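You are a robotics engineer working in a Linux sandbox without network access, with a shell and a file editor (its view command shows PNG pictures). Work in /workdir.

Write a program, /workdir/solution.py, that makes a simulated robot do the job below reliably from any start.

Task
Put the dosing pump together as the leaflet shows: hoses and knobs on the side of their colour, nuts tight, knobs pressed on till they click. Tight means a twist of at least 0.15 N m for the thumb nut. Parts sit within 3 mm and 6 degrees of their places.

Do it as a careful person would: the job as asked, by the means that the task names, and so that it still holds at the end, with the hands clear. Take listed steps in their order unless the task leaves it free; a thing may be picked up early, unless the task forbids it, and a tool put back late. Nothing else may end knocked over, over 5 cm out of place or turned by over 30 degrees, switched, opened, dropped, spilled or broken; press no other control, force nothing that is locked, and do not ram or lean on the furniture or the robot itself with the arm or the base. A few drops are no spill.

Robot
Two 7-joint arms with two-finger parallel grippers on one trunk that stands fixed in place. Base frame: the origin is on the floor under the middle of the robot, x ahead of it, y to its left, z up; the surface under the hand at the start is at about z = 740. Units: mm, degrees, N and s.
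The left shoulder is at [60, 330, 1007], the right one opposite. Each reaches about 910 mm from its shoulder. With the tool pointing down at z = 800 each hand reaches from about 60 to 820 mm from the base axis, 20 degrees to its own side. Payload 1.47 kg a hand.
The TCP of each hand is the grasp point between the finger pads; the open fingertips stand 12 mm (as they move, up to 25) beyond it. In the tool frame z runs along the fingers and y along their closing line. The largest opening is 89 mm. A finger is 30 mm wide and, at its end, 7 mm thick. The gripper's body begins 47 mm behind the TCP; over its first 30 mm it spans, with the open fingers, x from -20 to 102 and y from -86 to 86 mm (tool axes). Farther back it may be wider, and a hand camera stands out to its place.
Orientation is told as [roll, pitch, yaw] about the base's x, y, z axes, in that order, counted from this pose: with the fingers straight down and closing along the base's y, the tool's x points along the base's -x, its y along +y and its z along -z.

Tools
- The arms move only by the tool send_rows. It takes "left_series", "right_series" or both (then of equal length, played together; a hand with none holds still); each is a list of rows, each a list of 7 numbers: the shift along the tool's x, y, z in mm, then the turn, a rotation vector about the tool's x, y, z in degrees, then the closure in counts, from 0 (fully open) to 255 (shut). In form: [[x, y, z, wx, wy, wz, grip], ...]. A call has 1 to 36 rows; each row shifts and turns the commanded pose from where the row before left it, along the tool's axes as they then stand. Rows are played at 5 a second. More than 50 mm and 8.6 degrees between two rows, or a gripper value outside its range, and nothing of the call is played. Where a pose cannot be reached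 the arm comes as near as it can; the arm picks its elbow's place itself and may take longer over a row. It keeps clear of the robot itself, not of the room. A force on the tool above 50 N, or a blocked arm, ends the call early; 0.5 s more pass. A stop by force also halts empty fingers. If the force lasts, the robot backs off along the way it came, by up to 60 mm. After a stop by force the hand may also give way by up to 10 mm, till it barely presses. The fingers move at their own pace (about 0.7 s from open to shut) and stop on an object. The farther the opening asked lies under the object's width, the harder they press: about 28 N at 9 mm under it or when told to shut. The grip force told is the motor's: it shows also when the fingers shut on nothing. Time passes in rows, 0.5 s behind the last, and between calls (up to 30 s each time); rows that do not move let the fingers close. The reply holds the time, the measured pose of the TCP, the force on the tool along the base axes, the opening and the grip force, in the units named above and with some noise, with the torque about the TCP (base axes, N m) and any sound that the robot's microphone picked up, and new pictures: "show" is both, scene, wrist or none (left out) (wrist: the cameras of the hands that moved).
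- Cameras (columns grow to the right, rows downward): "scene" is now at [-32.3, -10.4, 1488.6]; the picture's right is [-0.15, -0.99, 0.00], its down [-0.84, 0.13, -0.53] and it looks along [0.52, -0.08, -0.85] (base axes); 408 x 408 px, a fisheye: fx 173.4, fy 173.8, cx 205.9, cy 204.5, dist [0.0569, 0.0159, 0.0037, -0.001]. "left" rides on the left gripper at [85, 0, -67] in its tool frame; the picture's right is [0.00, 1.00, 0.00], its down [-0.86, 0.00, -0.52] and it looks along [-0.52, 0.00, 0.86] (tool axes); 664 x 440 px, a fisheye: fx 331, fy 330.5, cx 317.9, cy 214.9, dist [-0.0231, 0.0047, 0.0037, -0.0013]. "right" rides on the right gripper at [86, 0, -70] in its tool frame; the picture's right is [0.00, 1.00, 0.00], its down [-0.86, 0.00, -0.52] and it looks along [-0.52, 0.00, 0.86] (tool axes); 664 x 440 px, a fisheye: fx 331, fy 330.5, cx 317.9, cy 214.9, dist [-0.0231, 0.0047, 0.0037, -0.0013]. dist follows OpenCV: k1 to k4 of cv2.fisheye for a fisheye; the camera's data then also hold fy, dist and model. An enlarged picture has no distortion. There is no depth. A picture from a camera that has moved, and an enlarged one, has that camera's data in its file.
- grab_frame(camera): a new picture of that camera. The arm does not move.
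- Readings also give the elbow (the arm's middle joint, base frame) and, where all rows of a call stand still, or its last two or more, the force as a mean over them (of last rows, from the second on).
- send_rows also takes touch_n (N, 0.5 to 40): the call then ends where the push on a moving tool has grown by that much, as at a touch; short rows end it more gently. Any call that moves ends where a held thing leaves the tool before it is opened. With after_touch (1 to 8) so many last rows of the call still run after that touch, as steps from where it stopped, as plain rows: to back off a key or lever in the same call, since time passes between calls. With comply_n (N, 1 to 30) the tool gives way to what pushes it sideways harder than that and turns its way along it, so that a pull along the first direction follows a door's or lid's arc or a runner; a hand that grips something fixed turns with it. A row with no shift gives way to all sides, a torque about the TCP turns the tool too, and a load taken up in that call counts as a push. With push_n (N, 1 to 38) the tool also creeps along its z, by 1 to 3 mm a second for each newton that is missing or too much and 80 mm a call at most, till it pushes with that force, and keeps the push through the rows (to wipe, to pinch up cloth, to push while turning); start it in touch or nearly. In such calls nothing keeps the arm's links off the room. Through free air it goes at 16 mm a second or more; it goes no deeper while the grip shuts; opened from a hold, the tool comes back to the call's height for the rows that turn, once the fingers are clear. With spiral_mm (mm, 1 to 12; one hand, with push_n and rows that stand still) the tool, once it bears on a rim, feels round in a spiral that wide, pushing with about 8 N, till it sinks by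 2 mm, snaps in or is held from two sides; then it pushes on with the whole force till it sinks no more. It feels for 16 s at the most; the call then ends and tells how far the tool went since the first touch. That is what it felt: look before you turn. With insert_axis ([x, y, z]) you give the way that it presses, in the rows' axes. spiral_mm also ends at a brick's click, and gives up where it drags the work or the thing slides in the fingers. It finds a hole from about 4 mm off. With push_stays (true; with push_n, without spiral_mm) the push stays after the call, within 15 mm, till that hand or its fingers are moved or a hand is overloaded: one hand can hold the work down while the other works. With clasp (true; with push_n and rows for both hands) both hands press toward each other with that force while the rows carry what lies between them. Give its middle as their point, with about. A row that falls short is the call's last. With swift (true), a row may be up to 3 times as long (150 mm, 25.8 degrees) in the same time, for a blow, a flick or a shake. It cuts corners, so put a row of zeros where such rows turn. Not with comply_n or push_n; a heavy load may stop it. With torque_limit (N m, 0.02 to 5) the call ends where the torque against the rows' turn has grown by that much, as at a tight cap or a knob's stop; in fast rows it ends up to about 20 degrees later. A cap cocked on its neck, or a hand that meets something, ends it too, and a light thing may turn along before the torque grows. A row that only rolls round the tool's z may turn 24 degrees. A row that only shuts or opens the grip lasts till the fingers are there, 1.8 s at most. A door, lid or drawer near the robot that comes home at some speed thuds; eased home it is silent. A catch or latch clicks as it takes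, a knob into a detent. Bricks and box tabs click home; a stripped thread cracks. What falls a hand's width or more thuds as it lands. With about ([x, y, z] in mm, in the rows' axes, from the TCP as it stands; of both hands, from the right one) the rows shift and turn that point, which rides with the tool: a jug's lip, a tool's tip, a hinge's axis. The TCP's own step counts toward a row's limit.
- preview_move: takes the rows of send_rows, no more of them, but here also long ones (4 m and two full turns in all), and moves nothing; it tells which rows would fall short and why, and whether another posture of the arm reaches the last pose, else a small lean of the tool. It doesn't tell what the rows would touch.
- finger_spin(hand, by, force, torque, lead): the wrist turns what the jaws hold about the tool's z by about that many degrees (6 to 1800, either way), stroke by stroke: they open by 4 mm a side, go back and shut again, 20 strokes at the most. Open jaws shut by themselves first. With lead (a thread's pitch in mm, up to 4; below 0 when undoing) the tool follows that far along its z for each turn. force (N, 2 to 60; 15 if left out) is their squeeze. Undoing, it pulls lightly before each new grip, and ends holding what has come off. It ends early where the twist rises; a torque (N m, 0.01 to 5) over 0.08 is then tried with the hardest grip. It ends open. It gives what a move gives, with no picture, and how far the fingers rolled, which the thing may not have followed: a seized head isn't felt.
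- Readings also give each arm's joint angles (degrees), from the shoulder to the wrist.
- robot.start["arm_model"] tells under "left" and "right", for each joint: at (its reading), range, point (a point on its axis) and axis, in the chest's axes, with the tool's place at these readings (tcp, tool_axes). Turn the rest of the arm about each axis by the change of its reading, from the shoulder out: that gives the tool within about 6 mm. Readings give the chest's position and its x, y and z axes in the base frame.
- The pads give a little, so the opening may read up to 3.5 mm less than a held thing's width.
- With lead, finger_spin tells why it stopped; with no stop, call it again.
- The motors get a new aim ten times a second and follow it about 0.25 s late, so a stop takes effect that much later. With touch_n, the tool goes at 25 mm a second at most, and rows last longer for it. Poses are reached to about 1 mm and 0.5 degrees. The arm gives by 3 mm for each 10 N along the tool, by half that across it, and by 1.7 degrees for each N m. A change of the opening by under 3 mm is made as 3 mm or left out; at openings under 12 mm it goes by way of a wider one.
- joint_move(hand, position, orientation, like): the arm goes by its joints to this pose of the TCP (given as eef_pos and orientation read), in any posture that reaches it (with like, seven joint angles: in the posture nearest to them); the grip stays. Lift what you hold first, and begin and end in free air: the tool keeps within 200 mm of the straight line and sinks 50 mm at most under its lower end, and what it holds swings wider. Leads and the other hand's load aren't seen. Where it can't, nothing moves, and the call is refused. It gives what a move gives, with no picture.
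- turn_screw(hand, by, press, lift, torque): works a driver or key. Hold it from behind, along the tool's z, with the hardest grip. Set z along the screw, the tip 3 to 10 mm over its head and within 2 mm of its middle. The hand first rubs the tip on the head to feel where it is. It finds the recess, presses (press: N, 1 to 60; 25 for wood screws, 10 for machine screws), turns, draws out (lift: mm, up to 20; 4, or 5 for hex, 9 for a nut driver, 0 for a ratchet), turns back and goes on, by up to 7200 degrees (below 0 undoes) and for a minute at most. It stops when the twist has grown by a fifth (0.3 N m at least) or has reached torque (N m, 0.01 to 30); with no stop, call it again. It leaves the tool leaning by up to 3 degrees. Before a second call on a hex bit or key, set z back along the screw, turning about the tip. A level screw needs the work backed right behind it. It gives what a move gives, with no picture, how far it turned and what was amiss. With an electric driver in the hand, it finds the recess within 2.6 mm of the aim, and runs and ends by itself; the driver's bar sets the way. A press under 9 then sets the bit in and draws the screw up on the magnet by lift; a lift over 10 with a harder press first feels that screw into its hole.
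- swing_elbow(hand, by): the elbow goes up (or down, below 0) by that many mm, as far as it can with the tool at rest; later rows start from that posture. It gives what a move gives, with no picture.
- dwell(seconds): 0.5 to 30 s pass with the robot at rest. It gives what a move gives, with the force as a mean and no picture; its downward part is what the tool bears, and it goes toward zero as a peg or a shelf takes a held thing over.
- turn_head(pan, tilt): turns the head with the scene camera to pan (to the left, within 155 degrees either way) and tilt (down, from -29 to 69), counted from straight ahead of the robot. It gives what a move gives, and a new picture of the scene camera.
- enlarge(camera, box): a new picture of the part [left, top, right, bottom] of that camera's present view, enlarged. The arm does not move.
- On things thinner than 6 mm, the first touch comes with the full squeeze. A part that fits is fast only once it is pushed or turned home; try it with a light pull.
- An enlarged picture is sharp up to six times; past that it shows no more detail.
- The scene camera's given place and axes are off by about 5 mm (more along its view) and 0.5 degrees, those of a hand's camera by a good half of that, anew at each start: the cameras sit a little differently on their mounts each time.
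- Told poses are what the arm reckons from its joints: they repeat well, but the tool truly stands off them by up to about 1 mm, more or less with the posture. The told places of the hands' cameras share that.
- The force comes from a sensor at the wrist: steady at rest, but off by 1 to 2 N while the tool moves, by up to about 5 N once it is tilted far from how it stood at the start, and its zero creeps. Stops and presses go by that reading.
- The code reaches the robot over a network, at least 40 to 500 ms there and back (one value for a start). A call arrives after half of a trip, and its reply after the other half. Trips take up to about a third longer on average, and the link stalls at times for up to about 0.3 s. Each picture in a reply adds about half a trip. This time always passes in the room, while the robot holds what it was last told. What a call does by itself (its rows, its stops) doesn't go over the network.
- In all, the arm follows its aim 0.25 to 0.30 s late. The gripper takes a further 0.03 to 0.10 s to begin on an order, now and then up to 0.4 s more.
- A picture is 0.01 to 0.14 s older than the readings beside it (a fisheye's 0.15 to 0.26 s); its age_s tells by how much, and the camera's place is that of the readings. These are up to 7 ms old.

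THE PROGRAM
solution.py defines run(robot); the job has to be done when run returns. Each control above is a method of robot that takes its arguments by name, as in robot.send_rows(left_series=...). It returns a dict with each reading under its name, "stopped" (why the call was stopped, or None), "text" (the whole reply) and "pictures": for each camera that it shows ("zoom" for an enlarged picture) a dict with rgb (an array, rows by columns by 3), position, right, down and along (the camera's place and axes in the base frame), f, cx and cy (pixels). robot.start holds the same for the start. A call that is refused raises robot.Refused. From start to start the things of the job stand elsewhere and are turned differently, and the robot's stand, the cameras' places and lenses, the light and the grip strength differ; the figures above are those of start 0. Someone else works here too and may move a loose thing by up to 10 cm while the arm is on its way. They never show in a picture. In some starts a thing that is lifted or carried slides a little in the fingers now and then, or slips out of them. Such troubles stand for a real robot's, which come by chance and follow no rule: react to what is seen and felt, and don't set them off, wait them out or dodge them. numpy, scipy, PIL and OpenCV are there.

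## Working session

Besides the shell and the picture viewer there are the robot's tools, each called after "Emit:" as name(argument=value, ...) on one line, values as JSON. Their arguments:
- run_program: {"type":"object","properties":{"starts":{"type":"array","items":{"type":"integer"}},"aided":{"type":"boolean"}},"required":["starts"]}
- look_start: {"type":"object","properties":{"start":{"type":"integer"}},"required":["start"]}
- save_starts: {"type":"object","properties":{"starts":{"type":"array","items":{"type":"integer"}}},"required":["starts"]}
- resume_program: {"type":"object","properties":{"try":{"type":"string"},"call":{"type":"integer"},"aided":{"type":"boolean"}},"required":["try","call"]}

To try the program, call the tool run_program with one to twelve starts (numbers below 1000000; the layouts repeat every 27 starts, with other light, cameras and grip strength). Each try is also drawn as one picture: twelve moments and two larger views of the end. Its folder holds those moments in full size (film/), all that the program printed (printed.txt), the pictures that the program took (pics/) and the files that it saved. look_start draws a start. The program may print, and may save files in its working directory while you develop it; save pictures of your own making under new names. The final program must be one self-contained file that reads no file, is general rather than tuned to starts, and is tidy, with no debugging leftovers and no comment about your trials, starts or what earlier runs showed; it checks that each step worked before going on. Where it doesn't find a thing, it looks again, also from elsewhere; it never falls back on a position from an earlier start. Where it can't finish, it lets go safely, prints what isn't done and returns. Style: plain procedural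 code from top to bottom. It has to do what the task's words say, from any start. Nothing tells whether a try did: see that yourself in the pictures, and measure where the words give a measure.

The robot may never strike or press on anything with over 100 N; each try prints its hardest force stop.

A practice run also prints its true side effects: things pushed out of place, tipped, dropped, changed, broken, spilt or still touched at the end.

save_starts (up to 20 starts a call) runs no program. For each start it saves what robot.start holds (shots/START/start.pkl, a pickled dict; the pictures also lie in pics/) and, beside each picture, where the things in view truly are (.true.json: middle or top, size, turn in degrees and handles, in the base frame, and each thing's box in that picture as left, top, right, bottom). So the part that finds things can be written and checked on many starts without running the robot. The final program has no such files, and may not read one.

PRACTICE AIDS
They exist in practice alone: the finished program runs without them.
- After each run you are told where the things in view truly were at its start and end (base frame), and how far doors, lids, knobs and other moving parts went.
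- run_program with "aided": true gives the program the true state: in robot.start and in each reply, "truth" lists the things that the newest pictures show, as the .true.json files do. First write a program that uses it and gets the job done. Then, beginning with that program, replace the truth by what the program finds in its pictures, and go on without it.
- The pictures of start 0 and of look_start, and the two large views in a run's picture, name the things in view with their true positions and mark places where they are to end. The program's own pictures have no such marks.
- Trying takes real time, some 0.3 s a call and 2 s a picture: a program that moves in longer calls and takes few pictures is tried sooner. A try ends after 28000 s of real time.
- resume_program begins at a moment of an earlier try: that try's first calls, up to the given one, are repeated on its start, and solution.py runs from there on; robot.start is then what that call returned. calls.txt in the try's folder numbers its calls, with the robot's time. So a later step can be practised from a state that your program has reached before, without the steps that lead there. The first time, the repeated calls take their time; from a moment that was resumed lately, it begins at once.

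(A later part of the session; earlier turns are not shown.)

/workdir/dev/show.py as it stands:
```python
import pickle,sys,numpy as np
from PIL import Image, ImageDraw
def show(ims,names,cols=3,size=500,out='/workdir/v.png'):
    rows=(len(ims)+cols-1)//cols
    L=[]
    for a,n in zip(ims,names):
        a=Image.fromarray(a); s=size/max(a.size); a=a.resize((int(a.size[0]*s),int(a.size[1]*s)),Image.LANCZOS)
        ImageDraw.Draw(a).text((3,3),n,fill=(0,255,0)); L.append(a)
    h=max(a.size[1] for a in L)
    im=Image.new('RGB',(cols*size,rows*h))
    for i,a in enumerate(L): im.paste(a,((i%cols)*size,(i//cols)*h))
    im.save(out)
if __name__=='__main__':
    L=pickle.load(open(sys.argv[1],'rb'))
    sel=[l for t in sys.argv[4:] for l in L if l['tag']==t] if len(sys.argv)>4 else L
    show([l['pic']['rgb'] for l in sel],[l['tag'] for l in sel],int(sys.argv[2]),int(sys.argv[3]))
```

```bash
cd /workdir; cat src/c_motion.py src/d_vision.py
```

```text
# ---------------------------------------------------------------- moving

def call(tool, **arguments):
    reply = getattr(job.robot, tool)(**arguments)
    if "left_eef_pos" in reply:
        job.reply = reply
    return reply


def reading(hand, name):
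    return np.array(job.reply[f"{hand}_{name}"], float)


def tool_pose(hand):
    pose = shift(*reading(hand, "eef_pos"))
    pose[:3, :3] = Rotation.from_euler("xyz", reading(hand, "orientation"), degrees=True).as_matrix()
    return pose @ FINGERS_DOWN


def arm_figures(hand, pose):
    """The distance from the shoulder to the wrist, and the last joint's angle, at this tool pose."""
    x, y, z = apply(inverse(pose), job.shoulder[hand]) + [0, 0, 247]
    return np.hypot(np.hypot(x, y) - 76, z), heading([-x, -y])


def reaches(hand, pose, spare=0.0):
    stretch, twist = arm_figures(hand, pose)
    return 230 < stretch < MAX_STRETCH - spare and abs(twist) < MAX_TWIST


def within_reach(hand, pose):
    """The pose, drawn toward the shoulder as far as it takes to reach it."""
    inward = job.shoulder[hand][:2] - pose[:2, 3]
    while arm_figures(hand, pose)[0] > MAX_STRETCH - 5:
        pose = shift(*(4 * inward / np.linalg.norm(inward))) @ pose
    return pose


def plain_posture(hand, pose):
    """Joint angles for the pose with the elbow upright."""
    wrist = apply(pose, [0, 0, -247]) - job.shoulder[hand]
    out, up = np.hypot(*wrist[:2]) - 76, wrist[2]
    span = min(np.hypot(out, up), 645)
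    upper, fore = 297.7, 351.2
    at_shoulder = np.degrees(np.arccos((upper ** 2 + span ** 2 - fore ** 2) / (2 * upper * span)))
    at_elbow = np.degrees(np.arccos((upper ** 2 + fore ** 2 - span ** 2) / (2 * upper * fore)))
    second = heading([up, out]) - at_shoulder - 10.2
    fourth = 202.9 - at_elbow
    mirror = 1 if hand == "right" else -1
    angles = [mirror * heading(wrist), second, 0, fourth, 0, 180 - second - fourth, -mirror * arm_figures(hand, pose)[1]]
    return [float(a) for a in angles]


def jump(hand, pose):
    """Moves through free air by the joints, into the plain posture."""
    angles = Rotation.from_matrix((pose @ FINGERS_DOWN)[:3, :3]).as_euler("xyz", degrees=True)
    reply = call("joint_move", hand=hand, position=pose[:3, 3].tolist(), orientation=angles.tolist(),
                 like=plain_posture(hand, pose))
    job.aim[hand] = pose
    return reply


def send(hand, rows, **options):
    rows = [[float(v) for v in row] + [job.closure[hand]] for row in rows]
    return call("send_rows", **{f"{hand}_series": rows}, **options)


def line(hand, pose, step=30.0, settle=0, **options):
    """Moves the tool straight to the pose, by `step` mm a row; tells whether it got there unstopped."""
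    start = job.aim[hand]
    change = inverse(start) @ pose
    way, spin = change[:3, 3], rotvec(change)
    count = int(np.ceil(max(np.linalg.norm(way) / step, np.linalg.norm(spin) / 8, 1)))
    rows = [[*(way @ turn(*spin * i / count)[:3, :3] / count), *spin / count] for i in range(count)]
    rows += [[0] * 6] * settle
    for first in range(0, len(rows), 36):
        if send(hand, rows[first:first + 36], **options)["stopped"]:
            done = (inverse(start) @ tool_pose(hand))[:3, 3] @ way / max(way @ way, 1e-9)
            job.aim[hand] = start @ shift(*way * done) @ turn(*spin * done)
            return False
    job.aim[hand] = pose
    return True


def closure_for(opening):
    return int(np.clip(round((88.8 - opening) / 0.3484), 0, 255))


def set_fingers(hand, opening):
    job.closure[hand] = closure_for(opening)
    send(hand, [[0] * 6])
    return float(reading(hand, "opening"))


def rise(hand):
    """Takes the tool up to the height at which it travels."""
    pose = job.aim[hand]
    if pose[2, 3] < TRAVEL_Z - 15:
        line(hand, within_reach(hand, raised(pose, TRAVEL_Z - pose[2, 3])))


def travel(hand, pose):
    """Goes over everything to a pose that has free air above it."""
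    rise(hand)
    above = within_reach(hand, raised(pose, max(TRAVEL_Z - pose[2, 3], 0)))
    jump(hand, above)
    line(hand, pose, step=25, settle=2)


# ---------------------------------------------------------------- cameras

def camera_pose(picture):
    pose = shift(*picture["position"])
    axes = np.array([picture["right"], picture["down"], picture["along"]]).T
    pose[:3, :3] = Rotation.from_matrix(axes).as_matrix()
    return pose


def project(lens, points):
    """The pixels of points given in the camera's frame."""
    x, y, z = np.moveaxis(points, -1, 0)
    if "dist" not in lens:
        z = np.maximum(z, 1.0)
        return np.stack([lens["cx"] + lens["f"] * x / z, lens["cy"] + lens["f"] * y / z], -1)
    radius = np.maximum(np.hypot(x, y), 1e-9)
    angle = np.arctan2(radius, z)
    scale = angle * np.polyval([*lens["dist"][::-1], 1], angle ** 2) / radius
    return np.stack([lens["cx"] + lens["f"] * scale * x, lens["cy"] + lens["fy"] * scale * y], -1)


def make_view(camera, picture):
    view = SimpleNamespace(camera=camera, lens=picture, told=camera_pose(picture), planes={}, covers=[])
    view.rgb = picture["rgb"].astype(np.float32) * job.balance[camera]
    if camera in HANDS:
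        view.tool = view.told @ inverse(job.mount[camera])
        view.covers = placed(finger_shape(float(reading(camera, "opening"))), view.tool)
    return view


def eye(view):
    return view.told @ job.mount_error[view.camera]


def zoom(hand, points, margin=6.0):
    """An enlarged picture of the hand's camera that takes in the points."""
    lens = job.lens[hand]
    seen = apply(inverse(tool_pose(hand) @ job.mount[hand] @ job.mount_error[hand]), points)
    pixels = project(lens, seen)
    height, width = lens["rgb"].shape[:2]
    half = np.ptp(pixels, axis=0).max() / 2 + margin * lens["f"] / np.linalg.norm(seen, axis=1).min()
    half = int(np.clip(half, width / 12, height / 2))
    x, y = np.clip((pixels.min(0) + pixels.max(0)) / 2, half, [width - half, height - half]).astype(int).tolist()
    reply = call("enlarge", camera=hand, box=[x - half, y - half, x + half, y + half])
    return make_view(hand, reply["pictures"]["zoom"])


def corners_of(shape, pose):
    return apply(pose, np.vstack([solid[0] for solid in shape]))


# ---------------------------------------------------------------- fitting outlines

def colour_plane(view, colour):
    """A picture in which things of this colour are bright."""
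    if colour not in view.planes:
        red, green, blue = cv2.split(cv2.GaussianBlur(view.rgb, (0, 0), 1.0))
        grey = (red + green + blue) / 3
        view.planes[colour] = {
            "blue": blue - red, "yellow": red - blue, "red": red - 2 * green, "steel": blue - 0.6 * red,
            "white": blue, "dark": -grey, "edge": grey, "clear": blue - 0.6 * red,
            "black": -grey - 2 * np.abs(red - blue)}[colour]
    return view.planes[colour]


def outline(view, shape, pose, gap=5.0):
    """Points on the visible outline: in the shape's frame, with their outward normals in the picture."""
    to_camera = inverse(eye(view))
    hulls = []
    for corners, colour, layer in placed(shape, to_camera @ pose) + placed(view.covers, to_camera):
        if corners[:, 2].min() < 5:
            continue
        pixels = project(view.lens, corners)
        order = cv2.convexHull(pixels.astype(np.float32), returnPoints=False)[:, 0]
        sides = np.roll(pixels[order], -1, 0) - pixels[order]
        lengths = np.linalg.norm(sides, axis=1) + 1e-9
        normals = sides[:, ::-1] * [1, -1] / lengths[:, None]
        hulls.append((corners[order], pixels[order], lengths, normals, colour, layer))
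    size = np.array(view.rgb.shape[1::-1])
    found = []
    for index, (corners, pixels, lengths, normals, colour, layer) in enumerate(hulls):
        if colour is None:
            continue
        ends = np.r_[0, np.cumsum(lengths)]
        along = np.arange(gap / 2, ends[-1], gap)
        side = np.searchsorted(ends, along, "right") - 1
        share = ((along - ends[side]) / lengths[side])[:, None]
        points = corners[side] * (1 - share) + np.roll(corners, -1, 0)[side] * share
        outside = project(view.lens, points) + 3 * normals[side]
        keep = np.all((outside > 10) & (outside < size - 10), axis=1)
        for other, (_, rim, _, facing, _, its_layer) in enumerate(hulls):
            if other != index and its_layer >= layer and keep.any():
                keep &= (outside @ facing.T - (rim * facing).sum(1)).max(1) > (0.5 if its_layer < 9 else 4)
        if keep.any():
            found.append((apply(inverse(to_camera @ pose), points[keep]), normals[side][keep], colour))
    return found


def edge_offsets(view, colour, pixels, normals, span):
    """How far along each normal the strongest edge of the colour lies (NaN where there is none)."""
    steps = np.arange(-span - 1, span + 1.01, 0.5)
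    places = pixels[:, None] + steps[:, None] * normals[:, None]
    profile = map_coordinates(colour_plane(view, colour), [places[..., 1], places[..., 0]], order=1, mode="nearest")
    slope = -2 * gaussian_filter1d(profile, 1.5, axis=1, order=1, mode="nearest")
    if colour == "edge":
        slope = np.abs(slope)
    best = slope[:, 1:-1].argmax(1) + 1
    before, peak, after = (slope[np.arange(len(best)), best + i] for i in (-1, 0, 1))
    offsets = steps[best] + np.clip((before - after) / np.minimum(before - 2 * peak + after, -1e-6), -2, 2) / 4
    return np.where((peak > 1.0) & (np.abs(offsets) < span), offsets, np.nan)


def match_edges(view, shape, pose, reach):
    """Outline points, their normals, and the pixels of the edges found within `reach` mm of them."""
    to_camera = inverse(eye(view)) @ pose
    matches = [(np.zeros((0, 3)), np.zeros((0, 2)), np.zeros((0, 2)))]
    for points, normals, colour in outline(view, shape, pose):
        seen = apply(to_camera, points)
        pixels = project(view.lens, seen)
        span = max(3.0, round(reach * view.lens["f"] / seen[:, 2].mean()))
        matches.append((points, normals, pixels + edge_offsets(view, colour, pixels, normals, span)[:, None] * normals))
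    return [np.concatenate(column) for column in zip(*matches)]


def misses(view, matches, pose, mount_change=np.eye(4)):
    points, normals, edges = matches
    pixels = project(view.lens, apply(inverse(eye(view) @ mount_change) @ pose, points))
    return ((pixels - edges) * normals).sum(1)


def robust_solve(errors, values, spread, softness):
    """Gauss-Newton with a Cauchy loss; `spread` is how far each value may be expected from zero."""
    free = np.flatnonzero(spread)
    for _ in range(4):
        now = errors(values)
        valid = np.isfinite(now)
        slopes = np.array([errors(values + 1e-3 * np.eye(len(values))[i]) - now for i in free]).T[valid] / 1e-3
        weighted = slopes.T / (1 + (now[valid] / softness) ** 2)
        prior = 1 / spread[free] ** 2
        values[free] -= np.linalg.solve(weighted @ slopes + np.diag(prior), weighted @ now[valid] + prior * values[free])
    return values


def fit(view, shape, guess, spread, reach=3.0, frame=np.eye(4)):
    """The pose near `guess` at which the shape's outline lies on the picture's edges, and the
    share of the outline that does. `spread` (mm, degrees) is along the axes of `guess @ frame`."""
    def pose_at(values):
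        return guess @ frame @ nudge(values) @ inverse(frame)

    values = np.zeros(6)
    for share in (1, 0.6, 0.3, 0.15, 0):
        matches = match_edges(view, shape, pose_at(values), reach * share)
        if len(matches[0]) < 20:
            return guess, 0.0
        values = robust_solve(lambda v: misses(view, matches, pose_at(v)), values, np.array(spread, float), 0.6 + 4 * share)
    return pose_at(values), float(np.mean(np.abs(misses(view, matches, pose_at(values))) < 1.2))
```

```bash
cd /workdir; cat src/f_plan.py src/g_steps.py dev/hooks.py dev/e6.py
```

```text
# ---------------------------------------------------------------- choosing a grip

ALL_ROUND = range(0, 360, 20)
# width: between the pads; tip: the fingertips' height on the part; entry: how far above its seat
# the part first meets what takes it; spins: turns that leave the part looking the same.
KINDS = {
    "rotor": SimpleNamespace(width=18, tip=10, entry=52, spins=(0, 180), headings=(0, 180), tilts=(0, 10, 20)),
    "roller": SimpleNamespace(width=15, tip=9, entry=21, spins=ALL_ROUND, headings=(0, 180), tilts=(0, 10)),
    "hose": SimpleNamespace(width=12, tip=11, entry=6, spins=(0,), headings=(0, 90, 180, 270), tilts=(0, 8, 16)),
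    "cover": SimpleNamespace(width=20, tip=31.5, entry=25, spins=(0,), headings=ALL_ROUND, tilts=(0, 8, 16)),
    "nut": SimpleNamespace(width=24, tip=3, entry=10, spins=ALL_ROUND, headings=ALL_ROUND, tilts=(0,)),
    "knob": SimpleNamespace(width=22, tip=5, entry=11, spins=ALL_ROUND, headings=ALL_ROUND, tilts=(0, 10, 20)),
}


def grips(kind):
    """The ways to hold a part: (cost, the tool's pose in the part's frame, the width between the pads)."""
    spec = KINDS[kind]
    for angle in spec.headings:
        for tilt in spec.tilts:
            by_ends = kind == "hose" and angle % 180 == 90
            width = 65 if by_ends else spec.width
            # A roller is held near the fingers' edge, so that they pass the rotor's hub.
            aside = -8.5 if kind == "roller" else 0
            cost = tilt / 5 + 2 * by_ends + (kind == "roller" and angle == 180)
            height = spec.tip + 10 * np.sin(np.radians(tilt))
            yield cost, (shift(aside, 0, height) @ turn(z=angle) @ turn(y=tilt)
                         @ shift(z=finger_length(width)) @ FINGERS_DOWN), width


def obstacles(but):
    """Points on the pump and on the loose parts that the hand has to miss."""
    deck = [[x, y, 0] for x in np.linspace(-115, 115, 12) for y in np.linspace(-80, 80, 9)]
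    heads = [apply(HEAD[colour], lathe([(12, 55), (39, 30)], sides=12)) for colour in SIDE]
    points = [apply(job.pump, np.vstack([deck, *heads]))]
    points += [corners_of(part.shape, part.pose)[::5] for part in job.loose if part is not but]
    return np.vstack(points)


def clearance(tool, opening, points):
    """The least gap between the points and the space that the hand sweeps on its way in."""
    x, y, z = apply(inverse(tool), points).T
    tip = finger_length(opening)
    gaps = [np.maximum.reduce([x0 - x, x - x1, np.abs(y) - half, z - depth]) for x0, x1, half, depth in (
        (-15, 15, opening / 2 + 9, tip), (-15, 15, opening / 2 + 45, tip - 30), (-40, 105, 60, -47))]
    return float(np.min(gaps))


def choose_grip(part, goal, hands=HANDS):
    """The easiest way to take the part and to hold it at the goal, or None."""
    spec, points, best = KINDS[part.kind], obstacles(part), None
    for hand in hands:
        for cost, grip, width in grips(part.kind):
            if not reaches(hand, raised(goal, spec.entry + 15) @ grip):
                continue
            stretch, twist = arm_figures(hand, goal @ grip)
            cost += (twist / 100) ** 2 + max(stretch - 600, 0) / 15
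            for spin in spec.spins:
                tool = part.pose @ turn(z=spin) @ grip
                stretch, twist = arm_figures(hand, tool)
                total = cost + (twist / 100) ** 2 + max(stretch - 600, 0) / 15
                if reaches(hand, tool) and (best is None or total < best.cost):
                    gap = clearance(tool, width + 14, points)
                    total += max(8 - gap, 0)
                    if gap > 0 and (best is None or total < best.cost):
                        best = SimpleNamespace(cost=total, hand=hand, grip=grip, spin=spin, width=width)
    return best


# ---------------------------------------------------------------- measuring

def outward_pose(hand, place, twist=0.0):
    """The tool pointing down at the place, its camera on the side away from the shoulder."""
    return shift(*place) @ turn(z=heading(np.array(place) - job.shoulder[hand]) + 180 + twist) @ FINGERS_DOWN


def park(hand):
    if not job.parked[hand]:
        rise(hand)
        jump(hand, outward_pose(hand, job.shoulder[hand] + [300, 170 if hand == "left" else -170, -10]))
        job.parked[hand] = True


def take_turn(hand):
    """Gets the other arm out of the way."""
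    park("left" if hand == "right" else "right")
    job.parked[hand] = False


def calibrate(hand):
    """Finds how the hand's camera really sits, from views of the pump with the hand turned."""
    take_turn(hand)
    middle = within_reach(hand, outward_pose(hand, [*job.pump[:2, 3], 900]))[:3, 3]
    inward = (job.shoulder[hand] - middle) * [1, 1, 0]
    tools, pumps = [], []
    for back, twist in ((0, -120), (0, 0), (0, 120), (60, 40)):
        jump(hand, outward_pose(hand, middle + back * inward / np.linalg.norm(inward), twist))
        call("dwell", seconds=0.5)
        view = zoom(hand, corners_of(job.pump_shape, job.pump))
        pump, _ = fit(view, job.pump_shape, job.pump, [5, 5, 5, 0.3, 0.3, 2], 8)
        pump, share = fit(view, job.pump_shape, pump, [5, 5, 5, 1, 1, 2], 1)
        if share > 0.5:
            tools.append(view.tool)
            pumps.append(pump)

    def errors(values):
        offs = [inverse(job.pump @ nudge(values[6:])) @ tool @ nudge(values[:6]) @ inverse(tool) @ pump
                for tool, pump in zip(tools, pumps)]
        return np.concatenate([np.r_[off[:3, 3] / 0.15, rotvec(off) / 0.1] for off in offs])

    values = np.zeros(12)
    for softness in (100, 3):
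        values = robust_solve(errors, values, np.array([3, 3, 3, 0.3, 0.3, 0.3, 20, 20, 0.3, 0.1, 0.1, 5]), softness)
    job.mount_error[hand] = inverse(job.mount[hand]) @ nudge(values[:6]) @ job.mount[hand] @ job.mount_error[hand]
    job.pump = level(job.pump @ nudge(values[6:] * [1, 1, 0, 0, 0, 1]))
    note("calib", hand, np.round(values, 2), np.abs(errors(values)).max())


def fitted_covers():
    """What the parts already on the pump hide of it, in the pump's frame."""
    shape = []
    for part in job.fitted:
        shape += as_cover(placed([solid for solid in part.shape if solid[1] != "clear"], part.seat))
    return shape


def sight_pump(hand, around, covers=()):
    """Measures the pump near a place on it."""
    view = zoom(hand, apply(job.pump @ around, box(-40, 40, -50, 40, 0, 25)))
    view.covers += covers
    shape = job.pump_shape + fitted_covers()
    pump, share = fit(view, shape, job.pump, [3, 3, 1, 0.15, 0.15, 1.5], 3, around)
    note("pump", np.round((inverse(job.pump @ around) @ pump @ around)[:3, 3], 2), np.round(rotvec(inverse(job.pump) @ pump), 2), share)
    job.pump = level(pump @ around @ shift(z=25)) @ shift(z=-25) @ inverse(around)
    return view


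def sight_held(hand, part, hold):
    """Measures how the part sits in the fingers."""
    view = zoom(hand, corners_of(part.shape, tool_pose(hand) @ hold))
    pose, share = fit(view, part.shape, view.tool @ hold, [2, 0.5, 2, 0.2, 2, 0.2], 2, inverse(hold) @ shift(z=18))
    change = inverse(view.tool @ hold) @ pose
    note("held", part.kind, np.round((inverse(view.tool) @ pose)[:3, 3] - hold[:3, 3], 2), np.round(rotvec(change), 2), share)
    return inverse(view.tool) @ pose


# ---------------------------------------------------------------- handling

def pick(part, way):
    hand = way.hand
    take_turn(hand)
    job.closure[hand] = closure_for(way.width + 14)
    part.pose = part.pose @ turn(z=way.spin)
    tool = part.pose @ way.grip
    above = raised(tool @ shift(x=-45), 0)
    above[2, 3] = 900
    rise(hand)
    jump(hand, within_reach(hand, above))
    send(hand, [[0] * 6])
    view = zoom(hand, corners_of(part.shape, part.pose))
    spin = 5 if len(KINDS[part.kind].spins) < 3 else 0
    pose, share = fit(view, part.shape, part.pose, [5, 5, 0.3, 0, 0, spin], 4)
    note("part", part.kind, np.round(pose[:3, 3], 1), np.round(rotvec(pose), 1), share)
    part.pose = pose
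    tool = pose @ way.grip
    line(hand, within_reach(hand, raised(tool, 895 - tool[2, 3])))
    line(hand, within_reach(hand, raised(tool, 30)), step=25)
    line(hand, tool, step=5, touch_n=6)
    send(hand, [[0] * 6])
    hold = inverse(tool_pose(hand)) @ pose
    hold = shift(y=-hold[1, 3]) @ hold
    opening = set_fingers(hand, 0)
    note("grip", opening, reading(hand, "gripper_force"), reading(hand, "wrist_force"))
    line(hand, within_reach(hand, raised(tool, 30)), step=15)
    job.loose.remove(part)
    return hold


def bring(hand, part, hold, seat, around):
    """Carries the part over its seat and lines it up."""
    spec = KINDS[part.kind]
    travel(hand, within_reach(hand, raised(job.pump @ seat, spec.entry + 15) @ inverse(hold)))
    sight_held(hand, part, hold)
    sight_pump(hand, around, as_cover(placed([s for s in part.shape if s[1] != "clear"], tool_pose(hand) @ hold)))
    line(hand, raised(job.pump @ seat, spec.entry + 3) @ inverse(hold), step=5, settle=1)
    return hold


def height_over(hand, hold, seat):
    return (inverse(job.pump @ seat) @ tool_pose(hand) @ hold)[2, 3]


def lower(hand, hold, seat, height, force=8.0, step=2.0):
    done = line(hand, raised(job.pump @ seat, height) @ inverse(hold), step=step, touch_n=force)
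    note("lower", height, done, np.round((inverse(job.pump @ seat) @ tool_pose(hand) @ hold)[:3, 3], 2), reading(hand, "wrist_force"), reading(hand, "wrist_torque"), [l for l in job.reply["text"].split("\n") if "sound" in l or "heard" in l])
    return done


def let_go(hand, width):
    set_fingers(hand, width + 8)
    pose = job.aim[hand]
    line(hand, within_reach(hand, raised(pose, 20)), step=10)
    rise(hand)


def check_seat(hand, part, around):
    tool = job.aim[hand].copy()
    tool[:3, 3] = (job.pump @ part.seat)[:3, 3]
    tool = tool @ shift(x=-25)
    tool[2, 3] = 895
    line(hand, within_reach(hand, tool), settle=2)
    view = sight_pump(hand, around, as_cover(placed([s for s in part.shape if s[1] != "clear"], job.pump @ part.seat)))
    view.covers = []
    spin = 5 if len(KINDS[part.kind].spins) < 3 else 0
    pose, share = fit(view, part.shape, job.pump @ part.seat, [1, 1, 3, 1, 1, spin], 3)
    off = inverse(job.pump @ part.seat) @ pose
    note("seat", part.kind, np.round(off[:3, 3], 2), np.round(rotvec(off), 2), share)
    if part.kind == "rotor":
        part.seat = level(inverse(job.pump) @ pose)


def install(part, seat, around):
    way = choose_grip(part, job.pump @ seat)
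    note("== install", part.kind, part.colour, way.hand, way.spin, np.round(rotvec(way.grip @ FINGERS_DOWN)), round(way.cost, 1))
    hand = way.hand
    hold = pick(part, way)
    hold = bring(hand, part, hold, seat, around)
    if part.kind == "rotor":
        lower(hand, hold, seat, 44)
        lower(hand, hold, seat, 12)
        lower(hand, hold, seat, -3, step=1.5)
    elif part.kind == "nut":
        lower(hand, hold, seat, 0, force=4, step=1)
        for _ in range(4):
            reply = call("finger_spin", hand=hand, by=1800, force=15, torque=0.2, lead=1.0)
            note(reply["text"].split("\n")[-3:], reply["stopped"], height_over(hand, hold, seat), reading(hand, "opening"))
            if height_over(hand, hold, seat) < 1 or reply["stopped"]:
                break
        job.aim[hand] = tool_pose(hand)
    elif part.kind == "knob":
        lower(hand, hold, seat, 0, step=1)
        lower(hand, hold, seat, -10, force=30, step=1)
    else:
        lower(hand, hold, seat, -3, step=1.5)
    let_go(hand, way.width)
    part.seat = seat
    check_seat(hand, part, around)
    job.fitted.append(part)


# ---- dev hooks
import pickle, os
_n=[0]
def note(*a): print(f"[{job.reply['clock']:.0f}]",*[(round(float(x),2) if isinstance(x,(float,np.floating)) else x) for x in a])
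np.set_printoptions(suppress=True,linewidth=200)
_fit=fit
FITS=[]
def fit(view,shape,guess,spread,reach=3.0,frame=np.eye(4)):
    pose,share=_fit(view,shape,guess,spread,reach,frame)
    im=np.clip(view.rgb*min(3,200/np.percentile(view.rgb,97)),0,255).astype(np.uint8).copy()
    for pts,n,c in outline(view,shape,pose):
        for p in project(view.lens,apply(inverse(eye(view))@pose,pts)): cv2.circle(im,tuple((p*16).astype(int)),14,(0,255,0),-1,cv2.LINE_AA,4)
    cv2.putText(im,f"{job.reply['clock']:.0f}s {share:.2f}",(5,655),0,.7,(255,255,0),2)
    os.makedirs('fits',exist_ok=True); cv2.imwrite(f'fit_{_n[0]:03d}.jpg',im[...,::-1]); _n[0]+=1
    return pose,share
def begin(robot):
    job.robot=robot; job.reply=robot.start
    job.lens=robot.start['pictures']
    job.shoulder={h:np.array(robot.start['chest position'])+np.array(robot.start['arm_model'][h]['point'][0])@np.array(robot.start['chest axes']) for h in HANDS}
    job.aim={h:tool_pose(h) for h in HANDS}
    job.closure={h:0 for h in HANDS}
    job.parked={h:False for h in HANDS}
    job.mount={h:inverse(tool_pose(h))@camera_pose(job.lens[h]) for h in HANDS}
    job.mount_error={c:np.eye(4) for c in job.lens}
    job.balance={c:np.ones(3,np.float32) for c in job.lens}
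    job.pump_shape=pump_shape(); job.fitted=[]; job.loose=[]
def from_truth(truth):
    for t in truth:
        n=t['name']; T=shift(*t['centre'][:2],TRAY)@turn(z=t['yaw'])
        if n=='dosing pump': job.pump=shift(*t['centre'])@turn(z=t['yaw'])
        for k in KINDS:
            if k in n:
                c=n.split()[0] if k in('hose','knob') else None
                T=T@shift(y={'hose':-27,'cover':-5}.get(k,0))
                job.loose.append(SimpleNamespace(kind=k,colour=c,shape=part_shape(k,c),pose=T,seat=None))
def run(robot):
    begin(robot); from_truth(robot.start['truth'])
    def near(kind,c,seat):
        return min((p for p in job.loose if p.kind==kind and p.colour==c),key=lambda p:getattr(choose_grip(p,job.pump@seat),'cost',99))
    for h in HANDS: park(h)
    calibrate('right')
    c='blue'
    r=near('rotor',None,HEAD[c]); r=[p for p in job.loose if p.kind=='rotor' and p.pose[1,3]<0][0]
    job.loose=[p for p in job.loose if p.pose[1,3]<0]
    install(r,HEAD[c],HEAD[c])
    for a in (0,180):
        s=r.seat@turn(z=a)@shift(-14,0,3); install(near('roller',None,s),s,HEAD[c])
    install(near('hose',c,SOCKET[c]),SOCKET[c],HEAD[c])
    install(near('cover',None,HEAD[c]),HEAD[c],HEAD[c])
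    s=HEAD[c]@shift(z=42); install(near('nut',None,s),s,HEAD[c])
    install(near('knob',c,KNOB_SHAFT[c]),KNOB_SHAFT[c],KNOB_SHAFT[c]@shift(y=30))
    print(job.reply['text'])
```

```bash
cd /workdir; ls runs/010_start5 runs/010_start5/film runs/010_start5/pics | head -150; cat runs/010_start5/printed.txt; cat dev/mont.py dev/lib.py dev/lay.py
```

```text
runs/010_start5:
calls.txt
film
film.png
fit_000.jpg
fit_001.jpg
fit_002.jpg
fit_003.jpg
fit_004.jpg
fit_005.jpg
fit_006.jpg
fit_007.jpg
fit_008.jpg
fit_009.jpg
fit_010.jpg
fit_011.jpg
fit_012.jpg
fit_013.jpg
fit_014.jpg
fit_015.jpg
fit_016.jpg
fit_017.jpg
fit_018.jpg
fit_019.jpg
fit_020.jpg
fit_021.jpg
fit_022.jpg
fit_023.jpg
fit_024.jpg
fit_025.jpg
fit_026.jpg
fit_027.jpg
fit_028.jpg
fit_029.jpg
fit_030.jpg
fit_031.jpg
fit_032.jpg
fit_033.jpg
fit_034.jpg
fit_035.jpg
fit_036.jpg
fit_037.jpg
fit_038.jpg
fit_039.jpg
fit_040.jpg
fit_041.jpg
fit_042.jpg
fits
pics
printed.txt
solution.py

runs/010_start5/film:
00_0s.png
01_22s.png
02_45s.png
03_63s.png
04_80s.png
05_97s.png
06_125s.png
07_147s.png
08_174s.png
09_207s.png
10_384s.png
11_427s.png

runs/010_start5/pics:
000_left.json
000_left.png
000_right.json
000_right.png
000_scene.json
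000_scene.png
006_zoom.json
006_zoom.png
010_zoom.json
010_zoom.png
014_zoom.json
014_zoom.png
018_zoom.json
018_zoom.png
023_zoom.json
023_zoom.png
035_zoom.json
035_zoom.png
037_zoom.json
037_zoom.png
048_zoom.json
048_zoom.png
053_zoom.json
053_zoom.png
066_zoom.json
066_zoom.png
067_zoom.json
067_zoom.png
076_zoom.json
076_zoom.png
081_zoom.json
081_zoom.png
093_zoom.json
093_zoom.png
094_zoom.json
094_zoom.png
103_zoom.json
103_zoom.png
108_zoom.json
108_zoom.png
120_zoom.json
120_zoom.png
121_zoom.json
121_zoom.png
129_zoom.json
129_zoom.png
133_zoom.json
133_zoom.png
145_zoom.json
145_zoom.png
146_zoom.json
146_zoom.png
154_zoom.json
154_zoom.png
159_zoom.json
159_zoom.png
170_zoom.json
170_zoom.png
171_zoom.json
171_zoom.png
184_zoom.json
184_zoom.png
188_zoom.json
188_zoom.png
199_zoom.json
199_zoom.png
200_zoom.json
200_zoom.png
209_zoom.json
209_zoom.png
[28] calib right [ 2.55  2.14 -2.68  0.02 -0.35 -0.01 -0.05  0.36 -0.03 -0.06  0.01 -0.23] 3.25
[28] == install rotor None right 180 [  0.   0. 180.] 0.7
[33] part rotor [ 514.9 -199.4  743.7] [ 0.  0. 90.] 0.88
[42] grip 17.8 24.8 [ 0.  -0.1  0.1]
[49] held rotor [-0.6   0.37  0.11] [ 0.01  0.02 -0.02] 0.63
[49] pump [-0.1  -0.34  0.12] [-0.1   0.05  0.01] 0.9
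[54] lower 44 True [ 0.38  0.21 44.5 ] [ 0.1 -0.1 -0.1] [ 0.01 -0.03  0.01] []
[58] lower 12 True [ 0.5   0.03 12.  ] [ 0.4 -0.1 -0.3] [ 0.02 -0.02  0.  ] []
[61] lower -3 True [ 0.75  0.21 -0.6 ] [-0.7 -0.7  3.4] [0.05 0.02 0.01] []
[67] pump [-0.03  0.2  -0.23] [ 0.02  0.14 -0.01] 0.86
[67] seat rotor [-0.9   0.22 -1.4 ] [-0.2  -0.1  -0.51] 0.7
[67] == install roller None right 100 [  0.   0. 180.] 1.1
[72] part roller [ 494.7 -264.7  744.2] [ 0.  0. 10.] 0.99
[80] grip 14.7 24.5 [ 0.  -0.1  0. ]
[88] held roller [ 4.07  0.38 -5.65] [ 0.14  4.42 -0.04] 0.38
[88] pump [ 0.04 -0.15  0.13] [-0.02  0.12 -0.01] 0.91
[96] lower -3 True [0.63 0.78 1.61] [-2.3 -1.5  6.4] [-0.05  0.   -0.04] []
[102] pump [-0.19  0.12 -0.07] [ 0.04  0.2  -0.06] 0.79
[102] seat roller [0.53 0.83 2.08] [-0.18  0.25  0.  ] 0.65
[102] == install roller None right 280 [0. 0. 0.] 0.1
[107] part roller [ 545.  -264.7  744.3] [  -0.   -0. -170.] 1.0
[115] grip 14.7 24.9 [ 0.2 -0.3  0.3]
[122] held roller [-0.27  0.28  0.66] [-0.13  0.01  0.02] 0.66
[122] pump [-0.2   0.18  0.01] [-0.09  0.13  0.06] 0.9
[129] lower -3 True [-0.67 -0.72  1.4 ] [-0.7 -1.   6. ] [-0.03  0.09  0.02] []
[136] pump [ 0.11 -0.09 -0.18] [ 0.05  0.11 -0.01] 0.85
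[136] seat roller [-0.42 -0.86  2.12] [ 0.15 -0.27 -0.  ] 0.89
[136] == install hose blue right 0 [  0.   0. 180.] 1.1
[141] part hose [ 605.  -215.4  744.2] [ -0.  -0. -90.] 0.88
[149] grip 11.9 25.1 [-0.2 -0.2  0.3]
[156] held hose [ 7.05  0.9  -7.47] [ -0.13 -11.8   -0.62] 0.68
[156] pump [ 0.14 -0.06  0.17] [ 0.05  0.09 -0.04] 0.81
[162] lower -3 True [0.56 0.45 0.65] [-1.3 -1.6  4.7] [0.12 0.04 0.03] []
[168] pump [-1.96 -0.08 -1.75] [ 0.37 -0.24  0.99] 0.24
[168] seat hose [-1.77  1.39 -4.66] [ 0.4  -0.86 -0.98] 0.64
[168] == install cover None right 0 [  -0.   -0. -120.] 0.2
[172] part cover [ 630.3 -330.1  744.7] [ -0.  -0. -90.] 0.61
[180] grip 19.9 24.7 [-0.1 -0.3  0.2]
[188] held cover [-1.72  0.49  0.33] [-3.83  2.17 -0.04] 0.58
[188] pump [ 0.04 -2.24 -0.9 ] [-0.32  0.23 -1.42] 0.42
[196] lower -3 False [1.47 2.11 3.57] [ 3.3  2.4 -0.2] [ 0.13 -0.12  0.01] []
[202] pump [1.55 0.75 2.06] [ 0.71  0.48 -0.33] 0.51
[202] seat cover [-1.53  0.48  3.68] [-3.72  2.42 -0.51] 0.59
[202] == install nut None right 60 [  -0.   -0. -140.] 0.0
[207] part nut [ 499.8 -314.8  743.8] [  0.   0. -30.] 0.46
[215] grip 24.5 25.4 [-0.2 -0.4  0.1]
[222] held nut [-1.51  0.29  1.79] [-0.11  0.15  0.01] 0.82
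[222] pump [0.24 1.77 0.87] [-0.02  0.02  0.77] 0.63
[228] lower 0 False [-0.19 -0.17  5.67] [-0.6 -0.9  0.3] [ 0.06 -0.02  0.02] []
[291] ['head pan, tilt: [10.5, 45.5]', 'fingers rolled: 1080.0', 'strokes: 7'] None 2.57 37.4
[351] ['head pan, tilt: [10.5, 45.5]', 'fingers rolled: 890.0', 'strokes: 6'] None 1.37 37.4
[384] ['fingers rolled: 183.0', 'strokes: 4', 'stopped: the twist at the wrist rose to the torque asked for'] the twist at the wrist rose to the torque asked for 1.18 37.4
[389] pump [-0.2   0.17 -0.21] [0.   0.01 0.09] 0.6
[389] seat nut [ 0.28  0.26 -0.13] [-0.58 -0.23 -0.  ] 0.58
[389] == install knob blue right 40 [  -0.   -0. -140.] 0.0
[394] part knob [ 535.2 -364.7  743.8] [  0.   0. -50.] 0.16
[402] grip 21.7 25.4 [ 0.1 -0.5 -0.5]
[411] held knob [-4.9   0.23  4.82] [-0.66  0.71  0.  ] 0.83
[411] pump [0.3  0.42 0.4 ] [ 0.03 -0.04  0.02] 0.87
[417] lower 0 True [0.77 0.05 0.55] [-0.7 -1.   1.6] [ 0.11 -0.05 -0.01] []
[420] lower -10 True [ 0.9   0.41 -0.55] [-5.4 -3.5 15.1] [ 0.07  0.08 -0.01] []
[427] pump [-0.18  0.37 -0.36] [ 0.06  0.04 -0.05] 0.9
[427] seat knob [-2.07 -1.46 -5.98] [-0.77  0.86  0.  ] 0.95
clock: 427.0
left_eef_pos: [359.8, 500.2, 996.6]
left_orientation: [0.2, 0.2, -150.7]
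left_wrist_force: [0.1, 0.4, 0.0]
left_mean force: [0.03, 0.28, -0.07]
left_wrist_torque: [-0.05, 0.02, -0.02]
left_opening: 88.9
left_gripper_force: 0.1
left_joint angles: [-28.4, -25.7, -1.2, 136.7, -0.3, 68.8, 0.0]
left_elbow: [-11.0, 293.1, 1294.1]
right_eef_pos: [543.9, -115.5, 895.6]
right_orientation: [0.0, 0.0, -146.2]
right_wrist_force: [-0.1, -0.8, -0.8]
right_mean force: [-0.01, -0.84, -1.12]
right_wrist_torque: [0.13, -0.02, 0.0]
right_opening: 29.7
right_gripper_force: 0.0
right_joint angles: [22.9, 15.4, 1.0, 109.7, -0.3, 54.9, -9.7]
right_elbow: [178.1, -278.9, 1275.9]
right joints allow a turn about the tool's z of: [190.0, -170.0]
chest position: [-0.1, 0.1, 1007.1]
chest axes: [[1.0, 0.0, 0.0], [0.0, 1.0, 0.0], [0.0, 0.0, 1.0]]
head pan, tilt: [10.5, 45.5]
import sys
from PIL import Image, ImageDraw
def mont(files,out='/workdir/v.png',cols=2,size=664,rot=None):
    rows=(len(files)+cols-1)//cols
    ims=[]
    for i,f in enumerate(files):
        r=f.endswith('@'); f=f.rstrip('@')
        a=Image.open(f).convert('RGB')
        if r: a=a.rotate(180)
        s=size/max(a.size); a=a.resize((int(a.size[0]*s),int(a.size[1]*s)),Image.LANCZOS)
        ImageDraw.Draw(a).text((3,3),f.split('/')[-1],fill=(0,255,0)); ims.append(a)
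    h=max(a.size[1] for a in ims)
    im=Image.new('RGB',(cols*size,rows*h))
    for i,a in enumerate(ims): im.paste(a,((i%cols)*size,(i//cols)*h))
    im.save(out)
if __name__=='__main__':
    mont(sys.argv[3:],cols=int(sys.argv[1]),size=int(sys.argv[2]))
import glob,pickle,sys,time
sys.path.insert(0,'/workdir/dev')
for f in sorted(glob.glob('/workdir/src/[a-y]_*.py')): exec(compile(open(f).read(),f,'exec'))
from show import show
def overlay(view,items,gain=None):
    rgb=view.rgb; gain=gain or min(3,200/np.percentile(rgb,97))
    im=np.clip(rgb*gain,0,255).astype(np.uint8).copy()
    for shape,pose in items:
        for pts,n,c in outline(view,shape,pose):
            for p in project(view.lens,apply(inverse(eye(view))@pose,pts)):
                cv2.circle(im,tuple((p*16).astype(int)),14,(0,255,0),-1,cv2.LINE_AA,4)
    return im
def six(T): return np.round(np.r_[T[:3,3],rotvec(T)],2)
np.set_printoptions(suppress=True,linewidth=200)
import json,glob,numpy as np
def things(s):
    th={}
    for f in glob.glob(f'/workdir/shots/{s}/pics/*.true.json'):
        for t in json.load(open(f))['things']: th[(t['name'],tuple(t['centre']))]=t
    return list(th.values())
if __name__=='__main__':
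  SH={'L':np.array([60,330]),'R':np.array([60,-330])}
  for s in range(27):
    T=things(s); p=[t for t in T if t['name']=='dosing pump'][0]
    a=np.radians(p['yaw']); R=np.array([[np.cos(a),-np.sin(a)],[np.sin(a),np.cos(a)]]); c=np.array(p['centre'][:2])
    d=lambda q:'%3.0f/%3.0f'%tuple(np.linalg.norm(c+R@q-SH[h]) for h in 'LR')
    o=f"{s:2d} {c} {p['yaw']:5.0f} Yhead {d([-60,30])} Ysock {d([-60,-10])} Yknob {d([-27,-62])} | Bhead {d([60,30])} Bsock {d([60,-10])} Bknob {d([27,-62])} | "
    for t in T:
        if 'cover' in t['name']: o+='cov %3.0f '%min(np.linalg.norm(np.array(t['centre'][:2])-[5,0]-SH[h]) for h in 'LR')
        if 'hose' in t['name']: o+='hose %3.0f '%min(np.linalg.norm(np.array(t['centre'][:2])-[27,0]-SH[h]) for h in 'LR')
    print(o)
  seen=set()
  for s in range(30):
    for t in things(s):
        if not any(k in t['name'] for k in('pump r','hose','cover','nut','knob','dosing pump','brown')): print(s,t['name'],t['centre'],t['size'],t['yaw'],t['tilt'])
```

```bash
cd /workdir; r=runs/010_start5; python3 dev/mont.py 4 480 $r/fit_0{08,09,10,11,12,13,14,15,16,17,19,20}.jpg; cp v.png v1.png; python3 dev/mont.py 4 480 $r/fit_0{23,24,25,26,27,28,29,30,31,32,33,34}.jpg; cp v.png v2.png;  python3 dev/mont.py 4 480 $r/fit_0{35,36,37,38,39,40,41,42}.jpg
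```

```text
(no output)
```

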